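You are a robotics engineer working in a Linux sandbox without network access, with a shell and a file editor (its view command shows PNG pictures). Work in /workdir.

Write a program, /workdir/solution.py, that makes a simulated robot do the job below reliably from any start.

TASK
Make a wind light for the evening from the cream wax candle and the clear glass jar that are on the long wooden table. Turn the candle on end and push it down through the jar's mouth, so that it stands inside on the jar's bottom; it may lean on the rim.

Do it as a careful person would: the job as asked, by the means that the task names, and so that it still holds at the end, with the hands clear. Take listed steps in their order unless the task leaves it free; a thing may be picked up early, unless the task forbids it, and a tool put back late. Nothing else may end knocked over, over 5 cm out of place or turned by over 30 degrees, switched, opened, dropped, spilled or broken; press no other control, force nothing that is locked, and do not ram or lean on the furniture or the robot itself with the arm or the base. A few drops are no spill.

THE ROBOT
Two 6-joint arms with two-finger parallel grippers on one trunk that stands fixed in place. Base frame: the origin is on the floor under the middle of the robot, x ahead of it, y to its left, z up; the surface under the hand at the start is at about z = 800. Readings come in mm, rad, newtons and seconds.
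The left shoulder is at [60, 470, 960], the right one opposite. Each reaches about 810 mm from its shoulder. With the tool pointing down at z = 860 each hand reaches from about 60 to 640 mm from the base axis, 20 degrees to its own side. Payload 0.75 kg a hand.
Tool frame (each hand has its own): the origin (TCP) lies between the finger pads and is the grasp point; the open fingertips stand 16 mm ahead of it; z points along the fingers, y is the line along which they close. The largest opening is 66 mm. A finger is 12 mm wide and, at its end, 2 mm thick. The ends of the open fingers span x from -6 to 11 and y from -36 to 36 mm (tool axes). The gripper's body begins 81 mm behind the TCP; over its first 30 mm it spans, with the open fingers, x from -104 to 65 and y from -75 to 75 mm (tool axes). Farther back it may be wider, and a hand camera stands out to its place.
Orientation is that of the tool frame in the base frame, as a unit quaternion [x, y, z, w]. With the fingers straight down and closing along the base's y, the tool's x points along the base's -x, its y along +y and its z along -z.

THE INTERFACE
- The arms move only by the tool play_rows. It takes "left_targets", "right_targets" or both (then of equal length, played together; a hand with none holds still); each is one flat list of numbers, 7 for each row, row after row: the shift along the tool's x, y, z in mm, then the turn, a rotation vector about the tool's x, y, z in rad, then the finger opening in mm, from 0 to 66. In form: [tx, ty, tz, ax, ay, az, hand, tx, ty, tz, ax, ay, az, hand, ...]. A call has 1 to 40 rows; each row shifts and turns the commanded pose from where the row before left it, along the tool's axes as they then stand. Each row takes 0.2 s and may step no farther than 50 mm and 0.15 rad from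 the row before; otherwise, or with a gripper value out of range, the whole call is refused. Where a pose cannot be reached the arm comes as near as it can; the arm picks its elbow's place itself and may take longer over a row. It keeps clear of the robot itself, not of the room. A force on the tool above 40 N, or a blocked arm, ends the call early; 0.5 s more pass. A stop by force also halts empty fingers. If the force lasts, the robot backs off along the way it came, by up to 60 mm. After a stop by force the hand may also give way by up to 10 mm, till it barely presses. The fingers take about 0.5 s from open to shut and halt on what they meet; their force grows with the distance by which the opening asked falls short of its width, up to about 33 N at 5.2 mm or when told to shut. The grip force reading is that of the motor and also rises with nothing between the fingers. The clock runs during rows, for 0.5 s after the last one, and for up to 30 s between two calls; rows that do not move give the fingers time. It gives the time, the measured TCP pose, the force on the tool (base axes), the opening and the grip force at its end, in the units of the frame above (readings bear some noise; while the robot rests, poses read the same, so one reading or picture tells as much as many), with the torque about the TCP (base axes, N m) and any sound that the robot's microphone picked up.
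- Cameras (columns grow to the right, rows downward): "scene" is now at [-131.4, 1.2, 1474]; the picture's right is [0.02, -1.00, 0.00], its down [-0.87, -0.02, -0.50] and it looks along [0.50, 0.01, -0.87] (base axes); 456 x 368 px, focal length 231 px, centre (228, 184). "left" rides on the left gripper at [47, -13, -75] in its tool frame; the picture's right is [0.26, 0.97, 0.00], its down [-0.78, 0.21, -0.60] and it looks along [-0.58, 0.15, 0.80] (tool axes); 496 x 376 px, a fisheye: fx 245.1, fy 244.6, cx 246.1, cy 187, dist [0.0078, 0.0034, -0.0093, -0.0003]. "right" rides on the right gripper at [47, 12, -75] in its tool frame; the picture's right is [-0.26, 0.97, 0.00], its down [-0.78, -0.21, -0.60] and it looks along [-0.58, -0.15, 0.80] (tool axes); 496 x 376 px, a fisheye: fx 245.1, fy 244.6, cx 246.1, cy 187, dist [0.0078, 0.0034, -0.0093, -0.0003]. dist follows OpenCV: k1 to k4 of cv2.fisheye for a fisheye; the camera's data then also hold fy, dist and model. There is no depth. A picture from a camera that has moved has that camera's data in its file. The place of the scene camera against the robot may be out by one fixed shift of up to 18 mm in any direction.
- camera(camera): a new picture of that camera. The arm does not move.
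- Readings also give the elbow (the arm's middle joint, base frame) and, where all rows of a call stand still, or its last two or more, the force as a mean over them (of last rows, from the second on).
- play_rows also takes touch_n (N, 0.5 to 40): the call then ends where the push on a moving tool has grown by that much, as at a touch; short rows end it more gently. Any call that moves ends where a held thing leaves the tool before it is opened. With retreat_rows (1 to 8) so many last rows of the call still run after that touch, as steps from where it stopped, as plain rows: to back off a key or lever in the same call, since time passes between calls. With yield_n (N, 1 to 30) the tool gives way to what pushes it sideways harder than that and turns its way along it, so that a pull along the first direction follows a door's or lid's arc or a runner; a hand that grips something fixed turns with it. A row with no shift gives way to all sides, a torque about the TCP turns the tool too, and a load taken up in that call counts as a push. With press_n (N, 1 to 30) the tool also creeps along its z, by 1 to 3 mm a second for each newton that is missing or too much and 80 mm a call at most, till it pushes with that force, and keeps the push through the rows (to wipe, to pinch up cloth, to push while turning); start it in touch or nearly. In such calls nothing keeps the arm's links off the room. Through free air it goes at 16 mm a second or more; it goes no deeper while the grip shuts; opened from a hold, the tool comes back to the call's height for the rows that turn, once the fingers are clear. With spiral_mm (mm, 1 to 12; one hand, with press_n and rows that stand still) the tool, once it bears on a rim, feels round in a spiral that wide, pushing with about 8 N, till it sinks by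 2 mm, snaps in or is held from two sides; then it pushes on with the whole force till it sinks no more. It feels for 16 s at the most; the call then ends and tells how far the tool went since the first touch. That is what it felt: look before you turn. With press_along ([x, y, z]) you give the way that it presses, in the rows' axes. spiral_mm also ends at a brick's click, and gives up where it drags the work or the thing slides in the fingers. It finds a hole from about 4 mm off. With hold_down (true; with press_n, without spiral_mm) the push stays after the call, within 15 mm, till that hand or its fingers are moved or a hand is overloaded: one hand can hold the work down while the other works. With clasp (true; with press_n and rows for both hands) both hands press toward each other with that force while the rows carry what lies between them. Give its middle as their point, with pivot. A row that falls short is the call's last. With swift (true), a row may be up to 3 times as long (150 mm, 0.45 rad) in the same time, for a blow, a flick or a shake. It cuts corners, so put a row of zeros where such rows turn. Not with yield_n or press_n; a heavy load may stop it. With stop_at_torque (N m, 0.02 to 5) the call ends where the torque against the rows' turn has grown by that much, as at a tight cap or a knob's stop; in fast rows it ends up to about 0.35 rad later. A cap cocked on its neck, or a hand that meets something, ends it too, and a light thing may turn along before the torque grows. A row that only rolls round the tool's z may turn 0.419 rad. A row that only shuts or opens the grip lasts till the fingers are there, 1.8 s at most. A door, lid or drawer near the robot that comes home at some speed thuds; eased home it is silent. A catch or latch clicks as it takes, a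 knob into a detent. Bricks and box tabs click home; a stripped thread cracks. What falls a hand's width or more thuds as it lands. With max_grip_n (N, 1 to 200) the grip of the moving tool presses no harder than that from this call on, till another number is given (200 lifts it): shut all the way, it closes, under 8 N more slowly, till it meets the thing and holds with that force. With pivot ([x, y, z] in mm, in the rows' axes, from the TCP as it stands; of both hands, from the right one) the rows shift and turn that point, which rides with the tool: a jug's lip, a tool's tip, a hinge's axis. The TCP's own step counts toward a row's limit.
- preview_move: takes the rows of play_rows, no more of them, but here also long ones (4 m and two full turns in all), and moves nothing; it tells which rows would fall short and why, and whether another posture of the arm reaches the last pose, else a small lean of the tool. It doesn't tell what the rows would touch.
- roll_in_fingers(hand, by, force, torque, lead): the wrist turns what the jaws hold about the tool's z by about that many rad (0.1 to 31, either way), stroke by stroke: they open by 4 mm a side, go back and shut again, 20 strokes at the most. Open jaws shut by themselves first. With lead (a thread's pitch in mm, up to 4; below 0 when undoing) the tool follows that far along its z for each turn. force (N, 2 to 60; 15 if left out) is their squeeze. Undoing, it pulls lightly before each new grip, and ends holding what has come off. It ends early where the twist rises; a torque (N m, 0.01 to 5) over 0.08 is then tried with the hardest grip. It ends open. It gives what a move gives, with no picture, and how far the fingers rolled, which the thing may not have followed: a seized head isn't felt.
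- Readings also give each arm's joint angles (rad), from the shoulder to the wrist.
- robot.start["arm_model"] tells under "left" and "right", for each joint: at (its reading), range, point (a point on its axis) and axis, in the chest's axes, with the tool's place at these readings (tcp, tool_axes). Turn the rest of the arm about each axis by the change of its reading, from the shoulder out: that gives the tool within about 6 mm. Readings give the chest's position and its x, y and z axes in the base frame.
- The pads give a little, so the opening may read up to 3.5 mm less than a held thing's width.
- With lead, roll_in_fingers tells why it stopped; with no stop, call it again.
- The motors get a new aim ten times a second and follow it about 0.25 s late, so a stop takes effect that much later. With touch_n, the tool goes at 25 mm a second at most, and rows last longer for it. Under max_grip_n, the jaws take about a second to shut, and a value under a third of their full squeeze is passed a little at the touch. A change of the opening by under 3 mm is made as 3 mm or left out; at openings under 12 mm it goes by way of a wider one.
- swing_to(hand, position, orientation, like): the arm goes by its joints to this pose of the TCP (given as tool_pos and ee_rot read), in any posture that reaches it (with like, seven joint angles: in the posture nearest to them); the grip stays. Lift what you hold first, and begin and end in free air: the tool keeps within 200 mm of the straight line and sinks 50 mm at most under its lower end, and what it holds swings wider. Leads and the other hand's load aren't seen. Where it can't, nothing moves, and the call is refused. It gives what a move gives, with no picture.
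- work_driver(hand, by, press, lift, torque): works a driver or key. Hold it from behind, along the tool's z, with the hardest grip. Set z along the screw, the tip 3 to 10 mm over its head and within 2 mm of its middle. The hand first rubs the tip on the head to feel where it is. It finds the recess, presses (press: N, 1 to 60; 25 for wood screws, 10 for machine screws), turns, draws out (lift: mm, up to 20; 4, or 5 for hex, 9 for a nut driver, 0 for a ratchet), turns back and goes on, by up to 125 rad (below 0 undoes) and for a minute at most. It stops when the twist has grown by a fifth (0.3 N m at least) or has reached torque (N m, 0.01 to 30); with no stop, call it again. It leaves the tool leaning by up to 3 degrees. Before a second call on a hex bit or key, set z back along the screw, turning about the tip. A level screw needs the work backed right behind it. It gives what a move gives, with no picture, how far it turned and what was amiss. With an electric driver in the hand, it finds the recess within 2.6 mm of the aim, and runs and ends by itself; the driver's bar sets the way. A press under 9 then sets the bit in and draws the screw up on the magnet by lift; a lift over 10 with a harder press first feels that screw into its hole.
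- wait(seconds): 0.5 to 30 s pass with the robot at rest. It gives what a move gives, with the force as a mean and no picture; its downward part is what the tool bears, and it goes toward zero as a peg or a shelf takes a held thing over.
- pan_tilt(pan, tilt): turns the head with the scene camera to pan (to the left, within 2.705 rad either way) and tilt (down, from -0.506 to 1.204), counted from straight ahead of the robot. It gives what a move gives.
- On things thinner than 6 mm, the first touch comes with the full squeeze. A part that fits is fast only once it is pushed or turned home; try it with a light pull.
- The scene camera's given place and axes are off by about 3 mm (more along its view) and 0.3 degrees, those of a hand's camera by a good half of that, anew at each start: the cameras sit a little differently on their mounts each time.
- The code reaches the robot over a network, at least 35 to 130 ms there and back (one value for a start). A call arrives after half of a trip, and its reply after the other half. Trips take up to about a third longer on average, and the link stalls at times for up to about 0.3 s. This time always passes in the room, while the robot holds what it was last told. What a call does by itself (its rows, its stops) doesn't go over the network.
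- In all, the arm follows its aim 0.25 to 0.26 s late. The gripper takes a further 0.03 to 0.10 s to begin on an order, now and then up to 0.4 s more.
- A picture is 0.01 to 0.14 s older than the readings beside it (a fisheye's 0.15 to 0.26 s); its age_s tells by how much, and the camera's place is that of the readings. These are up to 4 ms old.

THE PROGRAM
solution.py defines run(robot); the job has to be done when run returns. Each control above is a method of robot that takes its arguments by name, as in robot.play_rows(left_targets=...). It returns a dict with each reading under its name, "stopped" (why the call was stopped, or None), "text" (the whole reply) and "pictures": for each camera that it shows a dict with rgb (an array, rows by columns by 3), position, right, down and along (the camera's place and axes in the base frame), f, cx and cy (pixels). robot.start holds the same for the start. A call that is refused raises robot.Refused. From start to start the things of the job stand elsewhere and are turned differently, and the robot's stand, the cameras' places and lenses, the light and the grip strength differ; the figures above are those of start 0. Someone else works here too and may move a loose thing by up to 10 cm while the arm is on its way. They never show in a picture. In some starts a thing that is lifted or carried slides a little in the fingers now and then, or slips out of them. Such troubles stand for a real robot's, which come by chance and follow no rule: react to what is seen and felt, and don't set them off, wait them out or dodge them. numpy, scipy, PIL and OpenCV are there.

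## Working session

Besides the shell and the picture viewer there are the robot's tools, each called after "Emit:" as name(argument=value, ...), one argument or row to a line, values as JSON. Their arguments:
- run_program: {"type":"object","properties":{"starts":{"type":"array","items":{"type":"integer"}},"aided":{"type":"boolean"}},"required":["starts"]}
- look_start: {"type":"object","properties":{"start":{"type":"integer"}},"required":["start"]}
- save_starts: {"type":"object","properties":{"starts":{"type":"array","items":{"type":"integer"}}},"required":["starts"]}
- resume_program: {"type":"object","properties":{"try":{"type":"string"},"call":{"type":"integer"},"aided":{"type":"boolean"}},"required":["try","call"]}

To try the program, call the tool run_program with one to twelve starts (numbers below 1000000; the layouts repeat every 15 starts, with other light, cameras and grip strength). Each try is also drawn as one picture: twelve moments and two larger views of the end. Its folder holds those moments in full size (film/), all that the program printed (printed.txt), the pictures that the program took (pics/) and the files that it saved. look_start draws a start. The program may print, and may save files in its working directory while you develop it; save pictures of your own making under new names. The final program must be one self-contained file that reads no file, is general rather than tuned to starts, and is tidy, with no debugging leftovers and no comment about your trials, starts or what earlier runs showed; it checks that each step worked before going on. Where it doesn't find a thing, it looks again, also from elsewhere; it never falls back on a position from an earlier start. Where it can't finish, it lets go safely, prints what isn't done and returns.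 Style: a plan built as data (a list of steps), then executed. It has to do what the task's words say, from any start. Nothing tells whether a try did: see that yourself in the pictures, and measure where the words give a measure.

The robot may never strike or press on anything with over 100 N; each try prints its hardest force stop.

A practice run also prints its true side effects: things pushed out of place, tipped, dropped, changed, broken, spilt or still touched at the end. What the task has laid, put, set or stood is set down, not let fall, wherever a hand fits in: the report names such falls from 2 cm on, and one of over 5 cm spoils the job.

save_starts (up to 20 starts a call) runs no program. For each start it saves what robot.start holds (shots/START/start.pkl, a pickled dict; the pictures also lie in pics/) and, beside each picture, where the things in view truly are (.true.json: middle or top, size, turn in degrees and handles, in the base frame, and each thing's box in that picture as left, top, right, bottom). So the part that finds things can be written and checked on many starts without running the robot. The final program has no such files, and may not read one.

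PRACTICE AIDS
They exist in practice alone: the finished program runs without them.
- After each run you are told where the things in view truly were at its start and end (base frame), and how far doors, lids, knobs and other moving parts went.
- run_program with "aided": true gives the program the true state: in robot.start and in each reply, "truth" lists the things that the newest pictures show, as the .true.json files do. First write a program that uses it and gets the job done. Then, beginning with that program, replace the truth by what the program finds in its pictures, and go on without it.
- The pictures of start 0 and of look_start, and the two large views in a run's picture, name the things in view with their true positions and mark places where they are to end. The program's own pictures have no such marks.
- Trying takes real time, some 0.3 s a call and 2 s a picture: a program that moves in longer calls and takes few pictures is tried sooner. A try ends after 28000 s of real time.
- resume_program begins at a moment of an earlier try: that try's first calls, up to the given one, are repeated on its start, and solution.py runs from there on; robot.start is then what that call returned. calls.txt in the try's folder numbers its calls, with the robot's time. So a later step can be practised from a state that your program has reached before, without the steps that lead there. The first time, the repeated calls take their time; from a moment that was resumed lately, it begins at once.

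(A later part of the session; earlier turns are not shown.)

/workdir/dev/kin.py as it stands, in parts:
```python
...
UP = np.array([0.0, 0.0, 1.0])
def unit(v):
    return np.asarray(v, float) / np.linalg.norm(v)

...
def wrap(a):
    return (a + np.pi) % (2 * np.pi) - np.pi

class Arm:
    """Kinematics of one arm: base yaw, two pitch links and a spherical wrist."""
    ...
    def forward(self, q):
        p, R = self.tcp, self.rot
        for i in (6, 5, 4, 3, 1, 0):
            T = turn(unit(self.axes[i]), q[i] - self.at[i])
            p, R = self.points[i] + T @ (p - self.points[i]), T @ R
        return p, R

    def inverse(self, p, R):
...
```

View /workdir/pics/a.png

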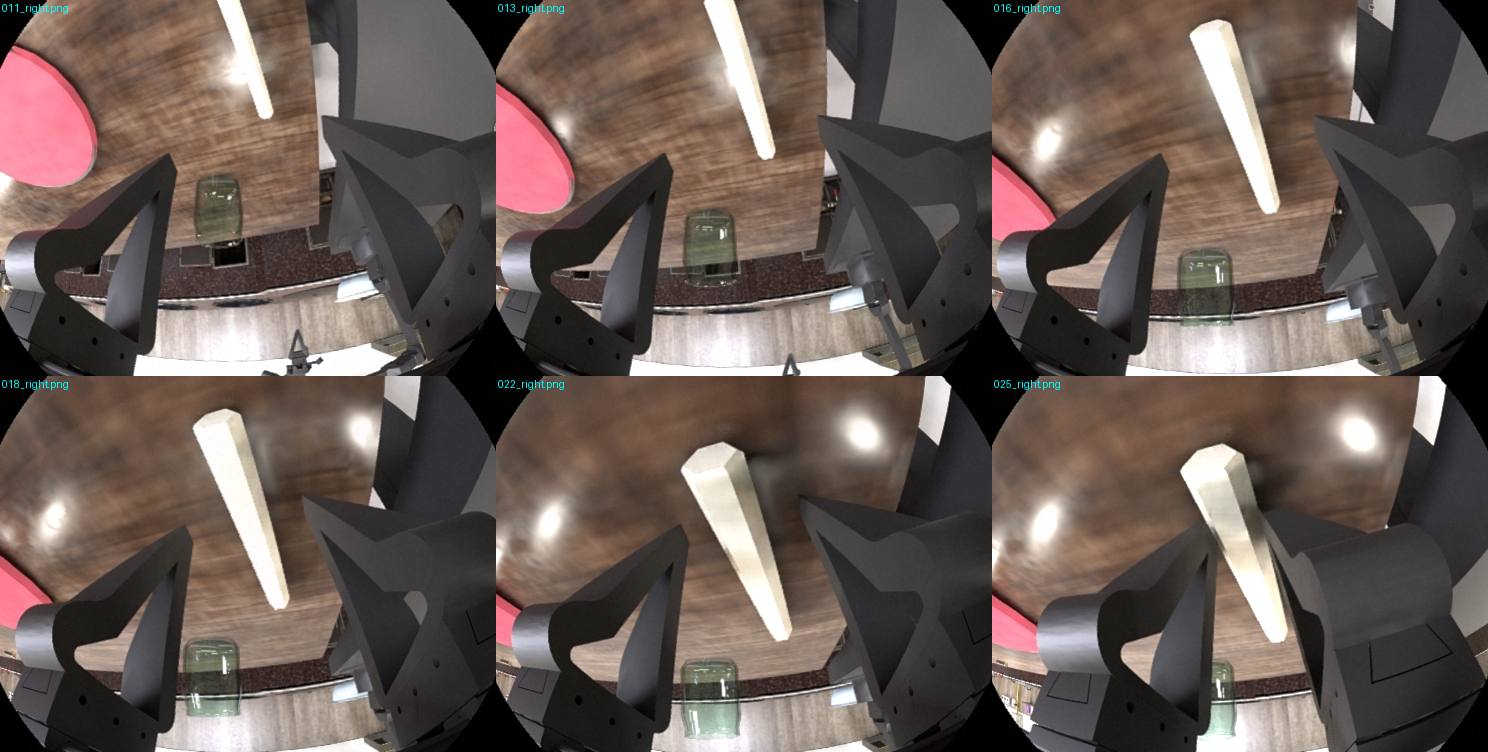

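```bash
cd /workdir; cat > dev/probe2.py <<'EOF'
import pickle
np.set_printoptions(precision=2, suppress=True, linewidth=200)
TABLE_Z = 800.0
JAR_R, JAR_H = 44.0, 116.0
RIM_Z = TABLE_Z + JAR_H
LENGTH = 180.0
SIDES = {'left': 1, 'right': -1}

def frame(z, x):
    z = unit(z); x = unit(x - (x @ z) * z)
    return np.column_stack([x, np.cross(z, x), z])
def heading(a):
    return np.array([np.cos(a), np.sin(a), 0.0])
def box(xs, ys, zs):
    return np.array([[x, y, z] for x in xs for y in ys for z in zs], float)
HAND = np.vstack([box((-6, 11), (-36, 36), (16,)), box((-15, 15), (-48, 48), (-15,)), box((-25, 25), (-68, -35, 35, 68), (-45,)),
                  box(np.linspace(-104, 65, 8), np.linspace(-75, 75, 7), (-81, -111))])
def jar_gap(pts, jar):
    out = np.linalg.norm(pts[:, :2] - jar[:2], axis=1) - JAR_R
    return np.hypot(np.maximum(out, 0), np.maximum(pts[:, 2] - RIM_Z, 0)).min()

def posture(arm, p, R):
    for q in arm.inverse(p, R):
        if q[5] > 0: return q
def comfort(arm, p, R):
    q = posture(arm, p, R)
    if q is None: return -100.0
    reach = arm.upper + arm.fore - np.linalg.norm(p - arm.hand * R[:, 2] - arm.shoulder)
    lim = np.delete(np.minimum(q - arm.range[:, 0], arm.range[:, 1] - q), 2).min()
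    return min(reach - 12, 100 * (q[5] - 0.3), 100 * (lim - 0.12))

class Hand:
    def __init__(s, job, side):
        s.job, s.side = job, side
        s.arm = Arm(job.now['arm_model'][side], np.array(job.now['chest position']))
        s.aim = s.pose(); s.opening = 66.0; s.held = None
    def read(s, k): return s.job.now[f'{s.side}_{k}']
    def pose(s):
        return np.array(s.read('tool_pos')), Rotation.from_quat(s.read('ee_rot')).as_matrix()
    def play(s, poses, tag='', **kw):
        for i in range(0, len(poses), 40):
            rows, (p0, R0) = [], s.aim
            for p, R in poses[i:i + 40]:
                rows += [*(R0.T @ (p - p0)), *Rotation.from_matrix(R0.T @ R).as_rotvec(), s.opening]
                p0, R0 = p, R
            rep = s.job.call('play_rows', tag, **{s.side + '_targets': [float(v) for v in rows]}, **kw)
            s.aim = (p0, R0)
            p, R = s.pose()
            print(tag, s.side, 't', rep['clock'], 'p', p, 'err', p - p0, 'rot', np.degrees(Rotation.from_matrix(R @ R0.T).as_rotvec()), 'F', s.read('force'), 'w', s.read('grip_width'), 'q', np.array(s.read('joint angles')), (rep['stopped'] or '')[:90])
            if rep['stopped']:
                s.aim = (p, R0 if 'touch_n' in kw else R)
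                return rep['stopped']
    def line(s, p, R=None, step=25, tag='line', **kw):
        p0, R0 = s.aim
        rv = Rotation.from_matrix(R0.T @ (R0 if R is None else R)).as_rotvec()
        n = int(max(1, np.ceil(np.linalg.norm(p - p0) / step), np.ceil(np.linalg.norm(rv) / 0.1)))
        return s.play([(p0 + (p - p0) * t, R0 @ Rotation.from_rotvec(rv * t).as_matrix()) for t in np.arange(1, n + 1) / n], tag, **kw)
    def points(s):
        return HAND if s.held is None else np.vstack([HAND, s.held[0] - np.outer(np.linspace(0, LENGTH, 7), s.held[1])])
    def travel(s, p, R, tag='travel'):
        q0, q1 = posture(s.arm, *s.aim), posture(s.arm, p, R)
        if q0 is None: q0 = np.array(s.read('joint angles'))
        pts = s.points()
        low = lambda p, R: (pts @ R[2] + p[2]).min()
        floor = min(RIM_Z + 40, low(*s.aim), low(p, R))
        n = 3
        while True:
            ts = np.arange(1, n + 1) / n; ts = ts - 0.6 * np.sin(2 * np.pi * ts) / (2 * np.pi)
            poses = [s.arm.forward(q0 + (q1 - q0) * t) for t in ts]
            poses = [(a + UP * max(0, floor - low(a, b)), b) for a, b in poses]
            prev = [s.aim] + poses
            worst = max(max(np.linalg.norm(a[0] - b[0]) / 42, Rotation.from_matrix(a[1].T @ b[1]).magnitude() / 0.14) for a, b in zip(prev, poses))
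            if worst <= 1 or n > 150: break
            n = int(np.ceil(n * worst))
        print('  goal q', q1)
        return s.play(poses, tag)

def grasp_pose(centre, d, tilt, inset=32):
    R = frame(d * np.sin(tilt) - UP * np.cos(tilt), -d)
    return centre - d * (LENGTH / 2 - inset) - 10 * R[:, 2], R
def hover_pose(p, R):
    return p - 140 * R[:, 2] + 30 * unit(R[:, 0] * [1, 1, 0]), R
def nominal_hold(tilt, inset=32):
    d = np.array([-np.cos(tilt), 0, np.sin(tilt)])
    return np.array([0, 0, 10.]) + d * (LENGTH - inset), d
def upright(held, az, tip):
    R = frame(-UP, heading(az)) @ frame(held[1], UP).T
    return tip - R @ held[0], R
def insertion(arm, held, jar, eye):
    best = (-1e9, None)
    sight = np.arctan2(*(jar - eye)[1::-1])
    for az in np.radians(np.arange(-180, 180, 6)):
        off = abs(wrap(az - sight))
        if not np.radians(45) < off < np.radians(125): continue
        c = min(comfort(arm, *upright(held, az, np.array([jar[0], jar[1], z]))) for z in (RIM_Z + 45, RIM_Z - 30, TABLE_Z))
        sc = min(c, 35) - 6 * abs(off - 1.4)
        if sc > best[0]: best = (sc, az, c)
    return best
def grasps(arm, centre, d, jar):
    for sg in (1, -1):
        for tilt in np.radians([20, 12, 27, 5]):
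            p, R = grasp_pose(centre, d * sg, tilt)
            c = min(comfort(arm, p, R), comfort(arm, *hover_pose(p, R)))
            gap = min(jar_gap(HAND @ R.T + p - k * R[:, 2], jar) for k in (0, 40, 80))
            yield min(c, gap - 12), d * sg, tilt
def watch_pose(arm, jar, away):
    best = (-1e9,)
    for az in away + np.radians([0, -20, 20, -40, 40]):
        for dist in (350, 400, 460, 520):
            for el in np.radians([48, 40, 32, 25]):
                e = heading(az); t = np.radians(68) - el
                R = frame(-UP * np.cos(t) - e * np.sin(t), e)
                p = np.array([jar[0], jar[1], RIM_Z]) + dist * (e * np.cos(el) + UP * np.sin(el)) - R @ [47, 0, -75]
                sc = min(comfort(arm, p, R), 15) - dist / 30 + 10 * el - 6 * abs(az - away)
                if sc > best[0]: best = (sc, p, R, comfort(arm, p, R), dist, np.degrees(el), np.degrees(az - away))
    return best

class Job:
    def __init__(s, robot):
        s.robot = robot; s.now = dict(robot.start); s.log = [('start', robot.start)]
        s.hands = {k: Hand(s, k) for k in SIDES}
    def call(s, name, tag, **kw):
        rep = getattr(s.robot, name)(**kw)
        s.now.update(rep); s.log.append((tag, {**s.now, 'pictures': rep.get('pictures', {}), 'arm_model': None}))
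        return rep
    def cam(s, tag, *cs):
        for c in cs: s.call('camera', tag, camera=c)
    def thing(s, name):
        for tag, rep in s.log[::-1]:
            for t in rep.get('truth', []) or []:
                if t['name'] == name: return t
    def candle(s):
        c = s.thing('wax candle')
        return np.array(c['centre']), heading(np.radians(c['yaw']))
    def jar(s): return np.array(s.thing('preserving jar')['centre'])
    def park(s, h):
        h.travel(np.array([330, SIDES[h.side] * 430, 1100.]), frame(-UP, -heading(0)), 'park')
    def pick(s, h, d, tilt):
        C, _ = s.candle()
        h.travel(*hover_pose(*grasp_pose(C, d, tilt)), 'hover'); s.cam('hover', h.side)
        for up, tag in ((50, 'near'), (22, 'nearer')):
            C, e = s.candle(); print('   candle', C, e); d = e * np.sign(e @ d)
            p, R = grasp_pose(C, d, tilt)
            h.opening = 66 if up > 30 else 48
            h.line(p - up * R[:, 2], R, tag=tag); s.cam(tag, h.side)
        h.line(p, step=4, tag='down', touch_n=5) or h.line(p - UP * 20, step=3, touch_n=5, tag='down2')
        s.cam('down', h.side)
        h.opening = 0; h.line(h.aim[0] + UP, tag='shut')
        h.held = nominal_hold(tilt)
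        h.line(h.aim[0] + UP * 40, step=12, tag='lift')
        h.line(h.aim[0] + UP * 120, step=25, tag='lift2'); s.cam('lifted', h.side)
        print('   candle', s.thing('wax candle'))

def main(s):
    for h in s.hands.values(): s.park(h)
    s.call('pan_tilt', 'pt', pan=0.0, tilt=0.95); s.cam('survey', 'scene')
    eye = s.log[-1][1]['pictures']['scene']['position']
    for attempt in range(2):
        (C, d), J = s.candle(), s.jar()
        opts = []
        for h in s.hands.values():
            for c, dd, tilt in grasps(h.arm, C, d, J):
                ins = insertion(h.arm, nominal_hold(tilt), J, eye)
                opts.append((min(c, ins[2], 25) - 20 * abs(tilt - 0.33), c, ins[2], h.side, dd, tilt, ins[1]))
        best = max(opts, key=lambda o: o[0]); print('best', best)
        if min(best[1:3]) > 0: break
        first = max(opts, key=lambda o: min(o[1], 25) - 20 * abs(o[5] - .33)); h = s.hands[first[3]]
        o = [x for x in s.hands.values() if x is not h][0]
        spots = []
        for x in (320, 370, 420):
            for y in (-80, -40, 0, 40, 80):
                for az in np.radians(np.arange(-180, 180, 30)):
                    c = np.array([x, y, 809.]); p, R = grasp_pose(c, heading(az), first[5])
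                    sc = min(comfort(h.arm, p, R), comfort(h.arm, p + UP * 160, R), jar_gap(HAND @ R.T + p, J) - 30, max(g[0] for g in grasps(o.arm, c, heading(az), J)))
                    spots.append((min(sc, 50) - np.linalg.norm(c - C) / 50, p, R))
        sc, p, R = max(spots, key=lambda o: o[0]); print('relay', sc, p)
        s.pick(h, first[4], first[5])
        h.travel(p + UP * 160, R, 'carry'); h.line(p + UP * 25, tag='lay')
        h.line(p - UP * 20, step=3, touch_n=5, tag='lay2')
        h.opening = 48; h.line(h.aim[0], tag='open'); h.held = None
        h.line(h.aim[0] - R[:, 2] * 170, tag='away'); h.opening = 66; s.park(h); s.cam('survey', 'scene')
    h = s.hands[best[3]]; w = [x for x in s.hands.values() if x is not h][0]
    s.pick(h, best[4], best[5])
    s.cam('survey2', 'scene'); J = s.jar()
    _, az, c = insertion(h.arm, h.held, J, eye)
    p, R = upright(h.held, az, np.array([J[0], J[1], RIM_Z + 45]))
    h.travel(p, R, 'turn')
    wp = watch_pose(w.arm, J, np.arctan2(*(w.arm.shoulder - J)[1::-1]) * 0 + SIDES[w.side] * np.radians(100)); print('watch', wp[3:])
    w.travel(wp[1], wp[2], 'watch')
    s.cam('above', 'scene', 'left', 'right'); print('   candle', s.thing('wax candle'), s.jar())
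    off = (s.jar() - s.candle()[0]) * [1, 1, 0]
    h.line(h.aim[0] + off, tag='align')
    h.line(h.aim[0] - UP * 80, step=5, tag='enter', touch_n=6)
    s.cam('in', 'scene', w.side); print('   candle', s.thing('wax candle'), s.jar())
    for k in range(3):
        z = h.pose()[0][2]
        h.line(h.aim[0] - UP * (100 if k == 0 else 15), step=4, tag='bottom', touch_n=5)
    s.cam('bottom', 'scene', 'left', 'right'); print('   candle', s.thing('wax candle'), s.jar())
    h.opening = 66; h.play([h.aim] * 4, 'open'); h.held = None
    h.line(h.aim[0] - R[:, 2] * 90, step=15, tag='back')
    s.cam('end', 'scene', 'left', 'right'); print('   candle', s.thing('wax candle'), s.jar())

def run(robot):
    job = Job(robot)
    try: main(job)
    finally: pickle.dump(job.log, open('log.pkl', 'wb'))
EOF
cat dev/kin.py dev/probe2.py > solution.py; python3 -c "
import solution as S, pickle, json, numpy as np
for i in range(15):
    st=pickle.load(open(f'shots/{i}/start.pkl','rb'))
    T={t['name']:t for t in json.load(open(f'shots/{i}/pics/000_scene.true.json'))['things']}
    C=np.array(T['wax candle']['centre']); d=S.heading(np.radians(T['wax candle']['yaw'])); J=np.array(T['preserving jar']['centre'])
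    opts=[]
    A={h:S.Arm(st['arm_model'][h],np.array(st['chest position'])) for h in S.SIDES}
    for h in A:
        for c,dd,tilt in S.grasps(A[h],C,d,J):
            ins=S.insertion(A[h],S.nominal_hold(tilt),J,np.array([-125,0,1480.]))
            opts.append((round(min(c, ins[2], 25) - 20 * abs(tilt - 0.33)), round(c), round(ins[2]), h, dd, round(np.degrees(tilt)), round(np.degrees(ins[1]))))
    b=max(opts,key=lambda o:o[0]); w='left' if b[3]=='right' else 'right'
    print(i,b,np.array(S.watch_pose(A[w],J,S.SIDES[w]*np.radians(100))[3:]))
"
```

```text
0 (23, 23, 44, 'right', array([-0.03,  1.  ,  0.  ]), 20, 90) [ 56.26 350.    48.     0.  ]
1 (23, 37, 64, 'left', array([-0.19, -0.98, -0.  ]), 12, -60) [ 20.23 350.    25.   -20.  ]
2 (23, 32, 42, 'right', array([ 0.44,  0.9 , -0.  ]), 12, 90) [ 56.6 350.   48.    0. ]
3 (10, 12, 35, 'right', array([0.9 , 0.44, 0.  ]), 12, 66) [ 46.03 350.    40.     0.  ]
4 (25, 32, 40, 'right', array([0.45, 0.89, 0.  ]), 20, 84) [ 55.62 350.    48.     0.  ]
5 (20, 23, 41, 'right', array([ 0.96,  0.28, -0.  ]), 12, 84) [ 63.31 350.    48.     0.  ]
6 (25, 36, 35, 'right', array([ 0.28, -0.96,  0.  ]), 20, 90) [ 56.28 350.    48.     0.  ]
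7 (-100, -100, 53, 'left', array([-0.39, -0.92,  0.  ]), 20, -54) [ 32.94 400.    25.     0.  ]
8 (23, 35, 27, 'right', array([0.53, 0.85, 0.  ]), 12, 102) [ 42. 350.  48.   0.]
9 (25, 57, 46, 'right', array([-0.22,  0.97,  0.  ]), 20, 96) [ 63.65 350.    48.     0.  ]
10 (23, 50, 29, 'right', array([ 0.91, -0.41, -0.  ]), 12, 84) [ 51.19 350.    48.     0.  ]
11 (25, 25, 38, 'right', array([-0.12, -0.99,  0.  ]), 20, 84) [ 64.64 350.    48.     0.  ]
12 (25, 66, 46, 'right', array([-0.68,  0.73,  0.  ]), 20, 96) [ 65.4 350.   48.    0. ]
13 (-6, 19, -1, 'right', array([ 0.02, -1.  ,  0.  ]), 5, 78) [ 46.23 350.    48.     0.  ]
14 (11, 24, 16, 'right', array([-0.28, -0.96,  0.  ]), 5, 78) [ 46.98 350.    48.     0.  ]
```

Emit:
run_program(
  starts=[0,1,3,7,8,14],
  aided=true,
)

```text
start 0: the program ran to its end; ended at 44 s after 37 calls; force stops 0; side effects: none; picture: runs/003_start0/film.png
truly, at the start (base frame, mm): wax candle middle [295.0, -161.0, 809.0], turned 92.0 degrees; jar top [414.0, 71.0, 806.0], turned 177.0 degrees; preserving jar middle [414.0, 71.0, 858.0], turned 177.0 degrees; quilted pot pad middle [690.0, -215.0, 807.0]
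truly, at the end (base frame, mm): wax candle middle [390.0, -150.0, 809.0], turned 93.0 degrees; jar top [414.0, 71.0, 806.0], turned 177.0 degrees; preserving jar middle [414.0, 71.0, 858.0], turned 177.0 degrees
 q [0.76 0.49 0.   1.12 1.12 0.85 1.83] 
watch (np.float64(56.261102522632335), 350, np.float64(48.00000000000001), np.float64(0.0))
  goal q [ 0.5   0.    0.    1.4   0.27  1.52 -0.88]
watch left t 32.8 p [ 385.9  237.8 1119.1] err [ 0.36  4.96 -2.61] rot [-0.16  0.84  0.52] F [-10.2, 6.7, -7.7] w 65.9 q [ 0.48  0.    0.    1.41  0.28  1.52 -0.89] 
   candle {'name': 'wax candle', 'centre': [390.0, -150.0, 809.0], 'size': [180.0, 20.0, 17.0], 'yaw': 93.0, 'tilt': 0, 'foot_top_z': [800.0, 817.0]} [414.  71. 858.]
align right t 34.4 p [ 427.1  146.4 1104.9] err [ -10.98 -136.21   -7.46] rot [-0.92  0.86 -0.14] F [-2.2, -2.4, 0.4] w 0.0 q [0.86 0.97 0.   0.27 0.82 0.98 2.32] 
enter right t 35.4 p [ 430.1  148.5 1091.4] err [  -7.98 -134.11   59.04] rot [-1.46  0.77 -0.3 ] F [11.2, 10.2, 1.2] w 0.0 q [0.86 0.98 0.   0.3  0.83 0.96 2.29] stopped in row 2 (right hand): the force on the tool changed by as much as was asked; the 
   candle {'name': 'wax candle', 'centre': [390.0, -150.0, 809.0], 'size': [180.0, 20.0, 17.0], 'yaw': 93.0, 'tilt': 0, 'foot_top_z': [800.0, 817.0]} [414.  71. 858.]
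bottom right t 36.5 p [ 430.1  149.1 1093.3] err [  0.    0.6 101.9] rot [-1.16  0.35 -0.4 ] F [0.0, 0.4, 1.6] w 0.0 q [0.86 0.97 0.   0.31 0.83 0.95 2.28] stopped in row 2 (right hand): the force on the tool changed by as much as was asked; the 
bottom right t 37.5 p [ 430.1  148.9 1095.3] err [ 0.  -0.2 17. ] rot [-0.99  0.3  -0.33] F [-2.1, -2.8, 0.0] w 0.0 q [0.86 0.97 0.   0.3  0.83 0.95 2.29] stopped in row 2 (right hand): the force on the tool changed by as much as was asked; the 
bottom right t 38.4 p [ 428.7  147.9 1098.4] err [-1.4 -1.  18.1] rot [-1.16  0.48 -0.3 ] F [-10.1, -9.3, -1.9] w 0.0 q [0.86 0.97 0.   0.29 0.82 0.97 2.31] stopped in row 2 (right hand): the force on the tool changed by as much as was asked; the 
   candle {'name': 'wax candle', 'centre': [390.0, -150.0, 809.0], 'size': [180.0, 20.0, 17.0], 'yaw': 93.0, 'tilt': 0, 'foot_top_z': [800.0, 817.0]} [414.  71. 858.]
open right t 41.6 p [ 431.3  149.9 1080.1] err [  2.6   2.  -18.3] rot [-2.63  1.54 -0.55] F [10.8, 10.1, -1.6] w 65.9 q [0.86 1.01 0.   0.27 0.81 0.98 2.32] 
back right t 43.4 p [ 432.1   66.5 1110.4] err [  3.4    3.17 -18.78] rot [-2.47  1.93 -0.67] F [12.1, 11.6, -0.4] w 65.9 q [0.76 0.57 0.   0.97 1.04 0.9  1.98] 
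   candle {'name': 'wax candle', 'centre': [390.0, -150.0, 809.0], 'size': [180.0, 20.0, 17.0], 'yaw': 93.0, 'tilt': 0, 'foot_top_z': [800.0, 817.0]} [414.  71. 858.]

start 1: the program ran to its end; ended at 50 s after 38 calls; force stops 0; side effects: none; picture: runs/003_start1/film.png
truly, at the start (base frame, mm): wax candle middle [440.0, 45.0, 809.0], turned 79.0 degrees; jar top [561.0, 269.0, 806.0], turned -159.0 degrees; preserving jar middle [561.0, 269.0, 858.0], turned -159.0 degrees; quilted pot pad middle [690.0, -165.0, 807.0]
truly, at the end (base frame, mm): wax candle middle [440.0, 45.0, 809.0], turned 79.0 degrees; jar top [561.0, 269.0, 806.0], turned -159.0 degrees; preserving jar middle [561.0, 269.0, 858.0], turned -159.0 degrees; quilted pot pad middle [690.0, -165.0, 807.0]
1.53 0.96 1.33] 
watch (np.float64(20.230245848772597), 350, np.float64(25.0), np.float64(-19.99999999999999))
  goal q [ 0.92  0.64  0.    0.85  0.11  0.9  -0.16]
watch right t 37.1 p [ 445.6   64.3 1039.6] err [ 0.42 -4.12 -1.59] rot [-0.08  0.81 -0.13] F [-16.5, -21.7, -6.1] w 65.9 q [ 0.92  0.63  0.    0.87  0.12  0.9  -0.16] 
   candle {'name': 'wax candle', 'centre': [440.0, 45.0, 809.0], 'size': [180.0, 20.0, 17.0], 'yaw': 79.0, 'tilt': 0, 'foot_top_z': [800.0, 817.0]} [561. 269. 858.]
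align left t 40.5 p [ 674.2  501.5 1119.1] err [-2.91  0.14  8.  ] rot [-0.97 -0.46  0.16] F [-27.3, -11.3, -6.9] w 0.0 q [-0.37  0.79  0.    0.69  1.36  1.44  1.7 ] 
enter left t 41.7 p [ 674.1  502.3 1116.3] err [-3.01  0.94 85.2 ] rot [-0.94 -0.37 -0.01] F [-20.0, -6.9, -6.4] w 0.0 q [-0.37  0.79  0.    0.69  1.36  1.44  1.69] stopped in row 3 (left hand): the force on the tool changed by as much as was asked; the c
   candle {'name': 'wax candle', 'centre': [440.0, 45.0, 809.0], 'size': [180.0, 20.0, 17.0], 'yaw': 79.0, 'tilt': 0, 'foot_top_z': [800.0, 817.0]} [561. 269. 858.]
bottom left t 43.2 p [ 674.1  502.3 1114. ] err [ 0.   0.  97.7] rot [-0.88 -0.41 -0.09] F [-12.3, -4.4, -3.6] w 0.0 q [-0.37  0.79  0.    0.7   1.36  1.44  1.68] stopped in row 3 (left hand): the force on the tool changed by as much as was asked; the c
bottom left t 44.4 p [ 674.3  502.1 1112. ] err [ 0.2 -0.2 13. ] rot [-0.76 -0.38 -0.06] F [-4.7, -0.8, -1.7] w 0.0 q [-0.37  0.79  0.    0.7   1.36  1.44  1.67] stopped in row 3 (left hand): the force on the tool changed by as much as was asked; the c
bottom left t 45.5 p [ 674.1  502.  1111.4] err [-0.2 -0.1 14.4] rot [-0.6  -0.57 -0.12] F [11.4, 5.0, 3.2] w 0.0 q [-0.37  0.79  0.    0.7   1.36  1.44  1.67] stopped in row 2 (left hand): the force on the tool changed by as much as was asked; the c
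   candle {'name': 'wax candle', 'centre': [440.0, 45.0, 809.0], 'size': [180.0, 20.0, 17.0], 'yaw': 79.0, 'tilt': 0, 'foot_top_z': [800.0, 817.0]} [561. 269. 858.]
open left t 47.7 p [ 674.2  501.9 1111.6] err [ 0.1 -0.1  0.2] rot [-0.76 -0.85 -0.14] F [13.1, 5.1, 4.1] w 65.9 q [-0.37  0.79  0.    0.71  1.37  1.44  1.67] 
back left t 49.5 p [ 635.   579.5 1111.6] err [  4.92   1.26 -18.51] rot [-1.63  0.69  0.08] F [6.3, 1.0, -5.0] w 65.9 q [-0.53  0.78  0.    0.72  1.38  1.59  1.66] 
   candle {'name': 'wax candle', 'centre': [440.0, 45.0, 809.0], 'size': [180.0, 20.0, 17.0], 'yaw': 79.0, 'tilt': 0, 'foot_top_z': [800.0, 817.0]} [561. 269. 858.]

start 3: the program ran to its end; ended at 46 s after 38 calls; force stops 0; side effects: none; picture: runs/003_start3/film.png
truly, at the start (base frame, mm): wax candle middle [404.0, -271.0, 809.0], turned 26.0 degrees; jar top [424.0, -132.0, 806.0], turned 97.0 degrees; preserving jar middle [424.0, -132.0, 858.0], turned 97.0 degrees
truly, at the end (base frame, mm): wax candle middle [396.0, -274.0, 809.0], turned 26.0 degrees; jar top [424.0, -132.0, 806.0], turned 97.0 degrees; preserving jar middle [424.0, -132.0, 858.0], turned 97.0 degrees
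-0.3, 5.1] w 0.0 q [ 0.5  -0.08  0.    2.02  1.73  0.65  1.21] 
watch (np.float64(46.031368913691495), 350, np.float64(40.0), np.float64(0.0))
  goal q [ 0.8   0.33  0.    1.08  0.28  1.33 -0.61]
watch left t 33.3 p [ 392.8   61.4 1095.3] err [ 2.02  4.97 -1.56] rot [0.29 0.86 0.45] F [-13.6, 14.2, -6.8] w 66.0 q [ 0.78  0.33  0.    1.08  0.28  1.34 -0.61] 
   candle {'name': 'wax candle', 'centre': [396.0, -274.0, 809.0], 'size': [180.0, 20.0, 17.0], 'yaw': 26.0, 'tilt': 0, 'foot_top_z': [800.0, 817.0]} [ 424. -132.  858.]
align right t 35.5 p [ 445.3   -1.8 1109.4] err [-2.64 -2.94 -1.63] rot [-0.31 -0.09 -0.14] F [-10.8, -11.7, -2.4] w 0.0 q [0.76 0.26 0.   1.6  1.7  0.39 1.34] 
enter right t 37.1 p [ 447.7    0.2 1101.1] err [-0.24 -0.94 70.07] rot [-0.72 -0.08 -0.3 ] F [-3.9, -6.2, -2.9] w 0.0 q [0.76 0.27 0.   1.6  1.72 0.38 1.31] stopped in row 5 (right hand): the force on the tool changed by as much as was asked; the 
   candle {'name': 'wax candle', 'centre': [396.0, -274.0, 809.0], 'size': [180.0, 20.0, 17.0], 'yaw': 26.0, 'tilt': 0, 'foot_top_z': [800.0, 817.0]} [ 424. -132.  858.]
bottom right t 38.5 p [ 447.4    0.5 1099.9] err [-0.3  0.3 98.8] rot [-0.9   0.19 -0.32] F [-3.1, -4.2, -1.0] w 0.0 q [0.76 0.27 0.   1.6  1.71 0.38 1.33] stopped in row 2 (right hand): the force on the tool changed by as much as was asked; the 
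bottom right t 39.7 p [ 447.     0.5 1099.4] err [-0.4  0.  14.5] rot [-0.77  0.49 -0.06] F [-7.4, -7.5, -3.0] w 0.0 q [0.76 0.27 0.   1.6  1.72 0.38 1.32] stopped in row 3 (right hand): the force on the tool changed by as much as was asked; the 
bottom right t 41.2 p [ 447.4    0.4 1099.8] err [ 0.4 -0.1 15.4] rot [-0.5  -0.12 -0.31] F [-5.9, -7.1, -2.6] w 0.0 q [0.76 0.27 0.   1.6  1.75 0.38 1.29] stopped in row 4 (right hand): the force on the tool changed by as much as was asked; the 
   candle {'name': 'wax candle', 'centre': [396.0, -274.0, 809.0], 'size': [180.0, 20.0, 17.0], 'yaw': 26.0, 'tilt': 0, 'foot_top_z': [800.0, 817.0]} [ 424. -132.  858.]
open right t 43.9 p [ 447.8    0.5 1101.5] err [0.4 0.1 1.7] rot [-0.22 -0.43 -0.4 ] F [2.5, 2.4, 0.6] w 65.7 q [0.76 0.27 0.   1.6  1.77 0.38 1.26] 
back right t 45.8 p [ 415.2  -75.2 1115.4] err [ 3.61  4.82 -3.11] rot [-0.82  0.56 -0.02] F [12.1, 11.7, -0.7] w 65.7 q [0.67 0.03 0.   1.88 1.72 0.48 1.29] 
   candle {'name': 'wax candle', 'centre': [396.0, -274.0, 809.0], 'size': [180.0, 20.0, 17.0], 'yaw': 26.0, 'tilt': 0, 'foot_top_z': [800.0, 817.0]} [ 424. -132.  858.]

start 7: the program ran to its end; ended at 108 s after 77 calls; force stops 0; side effects: candle was not pressed home; picture: runs/003_start7/film.png
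truly, at the start (base frame, mm): wax candle middle [402.0, -138.0, 809.0], turned -113.0 degrees; jar top [483.0, 297.0, 806.0], turned -92.0 degrees; preserving jar middle [483.0, 297.0, 858.0], turned -92.0 degrees; quilted pot pad middle [690.0, -165.0, 807.0]
truly, at the end (base frame, mm): wax candle middle [490.0, 288.0, 889.0], turned 142.0 degrees; jar top [483.0, 297.0, 806.0], turned -92.0 degrees; preserving jar middle [483.0, 297.0, 858.0], turned -92.0 degrees; quilted pot pad middle [690.0, -165.0, 807.0]
  1.5 ] 
watch (np.float64(32.93858506943707), 400, np.float64(25.0), np.float64(0.0))
  goal q [ 0.8   0.53  0.    0.97  0.46  1.03 -0.71]
watch right t 97.8 p [ 431.3   13.6 1063.5] err [ -3.56 -10.72   1.16] rot [ 0.91 -0.73 -0.33] F [-13.9, -15.2, -4.9] w 65.5 q [ 0.79  0.47  0.    1.07  0.48  0.98 -0.75] 
   candle {'name': 'wax candle', 'centre': [480.0, 296.0, 1032.0], 'size': [180.0, 20.0, 17.0], 'yaw': 112.0, 'tilt': 85, 'foot_top_z': [942.0, 1123.0]} [483. 297. 858.]
align left t 98.9 p [ 479.7  304.4 1106.4] err [-0.72 -1.2  -5.86] rot [-0.15  1.37 -0.51] F [-5.9, -2.2, -7.1] w 18.2 q [ 0.04 -0.11  0.    1.98  1.34  0.87  1.5 ] 
enter left t 100.1 p [ 479.   304.3 1104.2] err [-1.42 -1.3  71.94] rot [-0.23  1.02 -0.4 ] F [-8.7, -1.5, -6.6] w 18.2 q [ 0.04 -0.11  0.    1.99  1.36  0.87  1.48] stopped in row 3 (left hand): the force on the tool changed by as much as was asked; the c
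   candle {'name': 'wax candle', 'centre': [480.0, 296.0, 1031.0], 'size': [180.0, 20.0, 17.0], 'yaw': 109.0, 'tilt': 85, 'foot_top_z': [940.0, 1122.0]} [483. 297. 858.]
bottom left t 101.6 p [ 478.9  304.8 1102.5] err [-0.1  0.5 98.3] rot [-0.26  0.96 -0.45] F [-8.4, 0.9, -5.6] w 18.2 q [ 0.04 -0.11  0.    2.    1.37  0.86  1.47] stopped in row 4 (left hand): the force on the tool changed by as much as was asked; the c
bottom left t 103.0 p [ 478.5  304.3 1102.1] err [-0.4 -0.5 14.6] rot [-0.06  0.5  -0.61] F [-9.5, -1.8, -6.4] w 18.2 q [ 0.04 -0.11  0.    2.    1.37  0.86  1.46] stopped in row 4 (left hand): the force on the tool changed by as much as was asked; the c
bottom left t 104.2 p [ 478.8  304.8 1100.8] err [ 0.3  0.5 13.7] rot [-0.36  0.69 -0.21] F [-7.2, 0.3, -3.2] w 18.2 q [ 0.04 -0.11  0.    2.    1.38  0.86  1.46] stopped in row 3 (left hand): the force on the tool changed by as much as was asked; the c
   candle {'name': 'wax candle', 'centre': [480.0, 296.0, 1028.0], 'size': [180.0, 20.0, 17.0], 'yaw': 105.0, 'tilt': 86, 'foot_top_z': [937.0, 1118.0]} [483. 297. 858.]
open left t 106.2 p [ 479.2  305.  1101.6] err [0.4 0.2 0.8] rot [-0.12  0.68 -0.35] F [-5.4, -0.8, -3.2] w 66.1 q [ 0.04 -0.11  0.    2.    1.37  0.86  1.46] 
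back left t 108.0 p [ 435.1  373.8 1130.8] err [ 6.01  0.58 -0.78] rot [-0.59  0.81 -0.25] F [14.2, 1.5, 1.4] w 66.1 q [-0.21 -0.26  0.    2.05  1.28  1.12  1.51] 
   candle {'name': 'wax candle', 'centre': [490.0, 288.0, 889.0], 'size': [180.0, 20.0, 17.0], 'yaw': 142.0, 'tilt': 63, 'foot_top_z': [805.0, 974.0]} [483. 297. 858.]

start 8: the program ran to its end; ended at 43 s after 37 calls; force stops 0; side effects: none; picture: runs/003_start8/film.png
truly, at the start (base frame, mm): wax candle middle [294.0, -21.0, 809.0], turned 58.0 degrees; jar top [264.0, 203.0, 806.0], turned -100.0 degrees; preserving jar middle [264.0, 203.0, 858.0], turned -100.0 degrees; quilted pot pad middle [690.0, -165.0, 807.0]
truly, at the end (base frame, mm): wax candle middle [290.0, -18.0, 809.0], turned 56.0 degrees; jar top [264.0, 203.0, 806.0], turned -100.0 degrees; preserving jar middle [264.0, 203.0, 858.0], turned -100.0 degrees
 w 0.0 q [1.09 0.66 0.   0.91 1.25 0.72 1.8 ] 
watch (np.float64(42.002666326888374), 350, np.float64(48.00000000000001), np.float64(0.0))
  goal q [ 0.23 -0.61  0.    1.95  0.32  1.66 -1.12]
watch left t 31.5 p [ 237.9  365.2 1118.9] err [ 2.3   0.44 -2.86] rot [0.45 0.59 0.07] F [8.2, -0.5, 8.9] w 66.0 q [ 0.23 -0.6   0.    1.95  0.31  1.66 -1.11] 
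   candle {'name': 'wax candle', 'centre': [290.0, -18.0, 809.0], 'size': [180.0, 20.0, 17.0], 'yaw': 56.0, 'tilt': 0, 'foot_top_z': [800.0, 817.0]} [264. 203. 858.]
align right t 33.0 p [ 262.5  238.2 1118. ] err [  22.38 -176.22    7.  ] rot [ 0.03  0.05 -0.11] F [-9.2, -15.9, -0.6] w 0.0 q [1.13 0.98 0.   0.31 0.96 0.81 2.21] 
enter right t 34.0 p [ 262.7  237.5 1125.9] err [  22.58 -176.92   94.9 ] rot [ 0.99 -0.72 -0.2 ] F [-6.3, -10.5, 0.1] w 0.0 q [1.13 0.99 0.   0.28 0.95 0.81 2.21] stopped in row 2 (right hand): the force on the tool changed by as much as was asked; the 
   candle {'name': 'wax candle', 'centre': [290.0, -18.0, 809.0], 'size': [180.0, 20.0, 17.0], 'yaw': 56.0, 'tilt': 0, 'foot_top_z': [800.0, 817.0]} [264. 203. 858.]
bottom right t 35.5 p [ 261.8  235.4 1132.8] err [ -0.9  -2.1 106.9] rot [ 0.69 -0.59 -0.27] F [-6.1, -7.1, 1.5] w 0.0 q [1.13 0.99 0.   0.24 0.92 0.83 2.25] stopped in row 3 (right hand): the force on the tool changed by as much as was asked; the 
bottom right t 36.8 p [ 265.2  243.  1085.5] err [  3.4   7.6 -32.3] rot [-2.25  0.22 -0.09] F [12.5, 22.0, -2.8] w 0.0 q [1.13 1.01 0.   0.34 0.97 0.79 2.18] stopped in row 4 (right hand): the force on the tool changed by as much as was asked; the 
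bottom right t 38.0 p [ 264.9  242.8 1080. ] err [-0.3 -0.2  9.5] rot [-2.03  0.48 -0.01] F [-9.4, -16.4, -3.6] w 0.0 q [1.13 0.98 0.   0.42 1.01 0.77 2.12] stopped in row 3 (right hand): the force on the tool changed by as much as was asked; the 
   candle {'name': 'wax candle', 'centre': [290.0, -18.0, 809.0], 'size': [180.0, 20.0, 17.0], 'yaw': 56.0, 'tilt': 0, 'foot_top_z': [800.0, 817.0]} [264. 203. 858.]
open right t 40.2 p [ 264.9  242.4 1078.3] err [ 0.  -0.4 -1.7] rot [-2.36  0.22  0.03] F [7.2, 14.2, 2.2] w 65.5 q [1.13 0.98 0.   0.43 1.01 0.77 2.12] 
back right t 42.2 p [ 284.6  161.5 1088.2] err [  1.4    4.81 -10.51] rot [-3.14  1.06 -0.08] F [12.6, 23.5, 0.1] w 65.5 q [1.03 0.6  0.   1.09 1.31 0.76 1.71] 
   candle {'name': 'wax candle', 'centre': [290.0, -18.0, 809.0], 'size': [180.0, 20.0, 17.0], 'yaw': 56.0, 'tilt': 0, 'foot_top_z': [800.0, 817.0]} [264. 203. 858.]

start 14: the program ran to its end; ended at 39 s after 37 calls; force stops 0; side effects: none; picture: runs/003_start14/film.png
truly, at the start (base frame, mm): wax candle middle [356.0, -213.0, 809.0], turned -106.0 degrees; jar top [472.0, 144.0, 806.0], turned -155.0 degrees; preserving jar middle [472.0, 144.0, 858.0], turned -155.0 degrees; quilted pot pad middle [690.0, -165.0, 807.0]
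truly, at the end (base frame, mm): wax candle middle [404.0, -196.0, 809.0], turned -107.0 degrees; jar top [472.0, 144.0, 806.0], turned -155.0 degrees; preserving jar middle [472.0, 144.0, 858.0], turned -155.0 degrees; quilted pot pad middle [690.0, -165.0, 807.0]
 [0.84 0.76 0.   0.81 1.4  0.53 1.71] 
watch (np.float64(46.97985138224953), 350, np.float64(48.00000000000001), np.float64(0.0))
  goal q [ 0.25  0.1   0.    1.28  0.32  1.61 -1.1 ]
watch left t 29.3 p [ 442.3  309.5 1118.2] err [-1.07  3.76 -3.55] rot [-0.09  0.93  0.5 ] F [-14.5, 4.0, -8.9] w 66.0 q [ 0.24  0.1   0.    1.29  0.32  1.61 -1.1 ] 
   candle {'name': 'wax candle', 'centre': [404.0, -196.0, 809.0], 'size': [180.0, 20.0, 17.0], 'yaw': -107.0, 'tilt': 0, 'foot_top_z': [800.0, 817.0]} [472. 144. 858.]
align right t 30.5 p [ 479.   166.1 1115.3] err [ -58.95 -308.1     5.59] rot [-0.2  -0.06 -0.46] F [-7.3, -5.5, 4.7] w 0.0 q [0.87 1.06 0.   0.25 0.98 0.6  2.2 ] 
enter right t 31.7 p [ 482.2  171.1 1077.5] err [ -55.75 -303.1    47.79] rot [-2.04  1.07 -0.28] F [6.4, 6.6, -5.8] w 0.0 q [0.87 1.06 0.   0.35 1.06 0.57 2.1 ] stopped in row 3 (right hand): the force on the tool changed by as much as was asked; the 
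   candle {'name': 'wax candle', 'centre': [404.0, -196.0, 809.0], 'size': [180.0, 20.0, 17.0], 'yaw': -107.0, 'tilt': 0, 'foot_top_z': [800.0, 817.0]} [472. 144. 858.]
bottom right t 32.8 p [ 482.   170.7 1078.1] err [ -0.2  -0.4 100.6] rot [-2.16  1.09 -0.16] F [-10.2, -9.3, 0.5] w 0.0 q [0.87 1.06 0.   0.35 1.05 0.57 2.11] stopped in row 2 (right hand): the force on the tool changed by as much as was asked; the 
bottom right t 34.0 p [ 482.3  170.9 1073.2] err [ 0.3  0.2 10.1] rot [-2.3   1.39 -0.24] F [-9.3, -7.3, 0.5] w 0.0 q [0.87 1.06 0.   0.37 1.07 0.56 2.09] stopped in row 3 (right hand): the force on the tool changed by as much as was asked; the 
bottom right t 35.0 p [ 482.   170.9 1069.7] err [-0.3  0.  11.5] rot [-2.59  1.36 -0.17] F [-7.9, -7.6, -1.6] w 0.0 q [0.87 1.06 0.   0.38 1.08 0.56 2.08] stopped in row 2 (right hand): the force on the tool changed by as much as was asked; the 
   candle {'name': 'wax candle', 'centre': [404.0, -196.0, 809.0], 'size': [180.0, 20.0, 17.0], 'yaw': -107.0, 'tilt': 0, 'foot_top_z': [800.0, 817.0]} [472. 144. 858.]
open right t 36.9 p [ 481.6  170.9 1074. ] err [-0.4  0.   4.3] rot [-2.1   1.03  0.02] F [-2.6, -1.4, -0.6] w 65.7 q [0.87 1.05 0.   0.37 1.08 0.56 2.08] 
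back right t 38.8 p [ 463.9   87.2 1073.8] err [ 0.54  4.   -3.74] rot [-2.58  1.99 -0.26] F [16.0, 17.2, -2.8] w 65.7 q [0.79 0.62 0.   1.19 1.68 0.57 1.38] 
   candle {'name': 'wax candle', 'centre': [404.0, -196.0, 809.0], 'size': [180.0, 20.0, 17.0], 'yaw': -107.0, 'tilt': 0, 'foot_top_z': [800.0, 817.0]} [472. 144. 858.]
```

```bash
cd /workdir; for s in 0 1 3 8 14 7; do echo == $s; grep -E '^(near|down|shut|lift |lay|   candle \[)' runs/003_start$s/printed.txt | sed -e 's/rot \[[^]]*\]//; s/ q \[[^]]*\]//; s/(right hand.*//; s/(left hand.*//; s/ t [0-9.]*//' | cut -c1-150; done
```

```text
== 0
   candle [ 295. -161.  809.] [-0.03  1.    0.  ]
near right p [ 299.8 -239.9  871.7] err [ 2.06 -0.43  6.32]  F [0.5, -1.1, 5.7] w 65.9 
   candle [ 350. -155.  809.] [-0.07  1.    0.  ]
nearer right p [ 353.3 -224.7  842.7] err [-1.51 -0.92  3.63]  F [-10.6, -5.3, 1.5] w 48.0 
down right p [ 352.1 -218.3  822.2] err [-2.18 -2.03  3.8 ]  F [-2.5, -0.8, -3.6] w 48.0 stopped in row 6 
shut right p [ 351.6 -218.7  822.4] err [-0.5 -0.4 -0.8]  F [-2.5, -1.7, -2.7] w 0.0 
lift right p [ 349.1 -220.6  855.4] err [-3.  -2.3 -7.8]  F [-2.2, -1.2, -10.1] w 0.0 
== 1
   candle [440.  45. 809.] [0.19 0.98 0.  ]
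near left p [455.5 116.7 872.6] err [2.05 2.52 4.91]  F [-0.5, 0.9, 4.3] w 65.9 
   candle [440.  45. 809.] [0.19 0.98 0.  ]
nearer left p [454.4 110.  845.1] err [2.06 1.53 4.8 ]  F [-4.8, 4.9, 4.3] w 48.1 
down left p [454.5 107.5 834.2] err [ 3.04  3.52 15.42]  F [-1.6, 1.5, -3.3] w 48.1 stopped in row 5 
shut left p [454.8 107.9 834.2] err [ 0.3  0.4 -1. ]  F [3.0, -2.7, -1.1] w 0.0 
lift left p [452.3 109.6 861.5] err [ -2.2   2.1 -13.7]  F [-2.7, 1.6, -9.4] w 0.0 
== 3
   candle [ 404. -271.  809.] [0.9  0.44 0.  ]
near right p [ 338.  -302.6  869.4] err [-2.66 -0.71  1.71]  F [-9.7, -4.0, 2.1] w 66.0 
   candle [ 404. -271.  809.] [0.9  0.44 0.  ]
nearer right p [ 348.  -298.2  843.7] err [2.11 1.14 3.4 ]  F [-2.3, -0.1, 5.2] w 48.0 
down right p [ 352.2 -296.4  823.6] err [2.2  0.94 4.82]  F [0.6, 1.0, 5.6] w 48.0 
down2 right p [ 353.6 -295.7  817.6] err [ 3.6   1.64 18.82]  F [2.4, -0.3, 3.9] w 48.0 stopped in row 5 
shut right p [ 352.8 -295.4  817.7] err [-0.8  0.3 -0.9]  F [0.3, -0.8, 0.3] w 18.9 
lift right p [ 349.3 -298.6  850.2] err [-4.3 -2.9 -8.4]  F [1.5, 0.6, 0.1] w 0.0 stopped in row 4 
== 8
   candle [294. -21. 809.] [0.53 0.85 0.  ]
near right p [254.4 -82.9 873.3] err [-2.25 -2.13  5.61]  F [-5.7, -12.7, 2.6] w 66.0 
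   candle [294. -21. 809.] [0.53 0.85 0.  ]
nearer right p [258.1 -75.6 847.4] err [-1.64  0.23  7.1 ]  F [-2.4, -6.0, 5.0] w 48.0 
down right p [259.6 -75.5 828. ] err [-2.56 -3.55  9.22]  F [-0.6, -2.4, -4.5] w 48.0 stopped in row 6 
shut right p [260.3 -75.  831.3] err [0.7 0.5 2.3]  F [-0.8, 0.4, -3.1] w 0.0 
lift right p [258.3 -79.1 860.8] err [-1.3 -3.6 -8.2]  F [-0.9, -0.4, -10.0] w 0.0 
== 14
   candle [ 356. -213.  809.] [-0.28 -0.96  0.  ]
near right p [ 373.8 -149.3  867.1] err [ 0.37  2.92 -1.67]  F [7.7, 9.2, 1.4] w 66.0 
   candle [ 394. -200.  809.] [-0.29 -0.96  0.  ]
nearer right p [ 409.7 -142.8  844.9] err [-2.07 -0.93  4.02]  F [-12.3, -11.2, 2.0] w 48.0 
down right p [ 410.9 -142.1  835.1] err [-0.31  1.6  16.14]  F [-8.9, -8.3, -2.4] w 48.0 stopped in row 5 
shut right p [ 410.4 -143.4  836.3] err [-0.5 -1.3  0.2]  F [-8.2, -8.3, -2.3] w 0.0 
lift right p [ 409.4 -145.   862.9] err [ -1.5  -2.9 -13.2]  F [-0.3, -0.1, -8.0] w 0.0 
== 7
   candle [ 402. -138.  809.] [-0.39 -0.92  0.  ]
near right p [ 372.3 -206.1  871.1] err [-2.16 -3.23  3.41]  F [-8.9, -7.4, 1.8] w 66.1 
   candle [ 402. -138.  809.] [-0.39 -0.92  0.  ]
nearer right p [ 376.  -199.2  845. ] err [-0.74 -1.69  4.7 ]  F [-4.8, -4.9, 2.9] w 47.9 
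down right p [ 377.9 -194.3  823.4] err [-0.63 -1.    4.62]  F [-5.1, -4.8, 5.3] w 47.9 
down2 right p [ 379.2 -192.7  815.8] err [ 0.67  0.6  17.02]  F [1.4, 0.0, -0.3] w 47.9 stopped in row 5 
shut right p [ 377.8 -193.2  815.5] err [-1.4 -0.5 -1.3]  F [2.1, 0.6, -3.8] w 0.0 
lift right p [ 375.4 -195.   846.9] err [-3.8 -2.3 -9.9]  F [-1.5, -1.1, -9.0] w 0.0 
lay right p [352.3 -91.2 852.6] err [2.26 0.83 8.82]  F [2.1, 2.3, 5.7] w 0.0 
lay2 right p [351.6 -90.8 810.5] err [ 1.56  1.23 11.72]  F [0.4, -1.3, 2.0] w 0.0 stopped in row 15 
   candle [ 443. -225.  809.] [-0.36 -0.93  0.  ]
near right p [ 410.5 -299.6  866. ] err [-4.36 -1.29  0.62]  F [-9.6, -3.4, 2.8] w 66.1 
   candle [ 443. -225.  809.] [-0.36 -0.93  0.  ]
nearer right p [ 415.1 -291.4  839.1] err [-3.19 -2.03  0.03]  F [-10.8, -5.1, 4.3] w 47.9 
down right p [ 418.4 -282.6  820.5] err [-2.59 -0.26  2.1 ]  F [-10.2, -5.0, 5.5] w 47.9 
down2 right p [ 420.9 -281.1  813.7] err [-0.09  1.24 15.3 ]  F [-0.3, -1.4, 0.0] w 47.6 stopped in row 5 
shut right p [ 419.9 -281.9  813.3] err [-1.  -0.8 -1.4]  F [-1.1, 0.0, 0.2] w 18.5 
lift right p [ 414.5 -282.9  843.1] err [ -6.4  -1.8 -11.6]  F [-2.1, -1.6, -10.1] w 18.5 
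lay right p [353.7 -93.6 853.7] err [ 2.99 -0.41 10.3 ]  F [3.6, 2.6, 5.7] w 18.5 
lay2 right p [354.6 -91.9 809.9] err [ 3.89  1.29 11.5 ]  F [0.5, -0.3, 0.9] w 18.5 stopped in row 15 
   candle [338. -32. 809.] [ 0.37 -0.93  0.  ]
near left p [307.4  38.8 864.3] err [-1.19 -2.   -1.08]  F [3.5, -4.4, 5.0] w 66.1 
   candle [338. -32. 809.] [ 0.37 -0.93  0.  ]
nearer left p [309.4  35.6 837.3] err [-2.77  3.68 -1.77]  F [-7.5, 13.3, 3.8] w 47.9 
down left p [312.6  28.5 822.3] err [-2.39  3.55  3.9 ]  F [1.4, -2.0, -1.3] w 47.9 stopped in row 6 
shut left p [312.3  28.6 822.3] err [-0.3  0.1 -1. ]  F [1.4, -3.4, -0.8] w 18.5 
lift left p [308.   34.8 844.5] err [ -4.6   6.3 -18.8]  F [0.5, 1.1, -10.9] w 18.5 
```

```bash
cd /workdir; cat > dev/logs.py <<'EOF'
import pickle, numpy as np
from PIL import Image, ImageDraw
def load(d): return pickle.load(open(f'/workdir/runs/{d}/log.pkl', 'rb'))
def shots(log):
    for tag, rep in log:
        for c, p in rep.get('pictures', {}).items():
            yield tag, c, p, rep
def truth(rep, name):
    for t in rep.get('truth', []) or []:
        if t['name'] == name: return t
def montage(ims, out, cols=3, labels=None):
    ims = [Image.fromarray(i) if isinstance(i, np.ndarray) else i for i in ims]
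    W, H = max(i.width for i in ims), max(i.height for i in ims)
    M = Image.new('RGB', (W * cols, H * -(-len(ims) // cols)))
    for k, i in enumerate(ims):
        i = i.convert('RGB')
        if labels: ImageDraw.Draw(i).text((2, 2), labels[k], fill=(0, 255, 255))
        M.paste(i, (W * (k % cols), H * (k // cols)))
    M.save('/workdir/pics/' + out)
EOF
python3 -c "
import sys; sys.path.insert(0,'dev')
from logs import *
L=[p['rgb'] for t,c,p,r in shots(load('003_start7')) if t=='above']+[p['rgb'] for t,c,p,r in shots(load('003_start7')) if t=='end' and c!='left']+[p['rgb'] for t,c,p,r in shots(load('003_start3')) if t=='down']
montage(L,'a.png')
"
```

```text
(no output)
```

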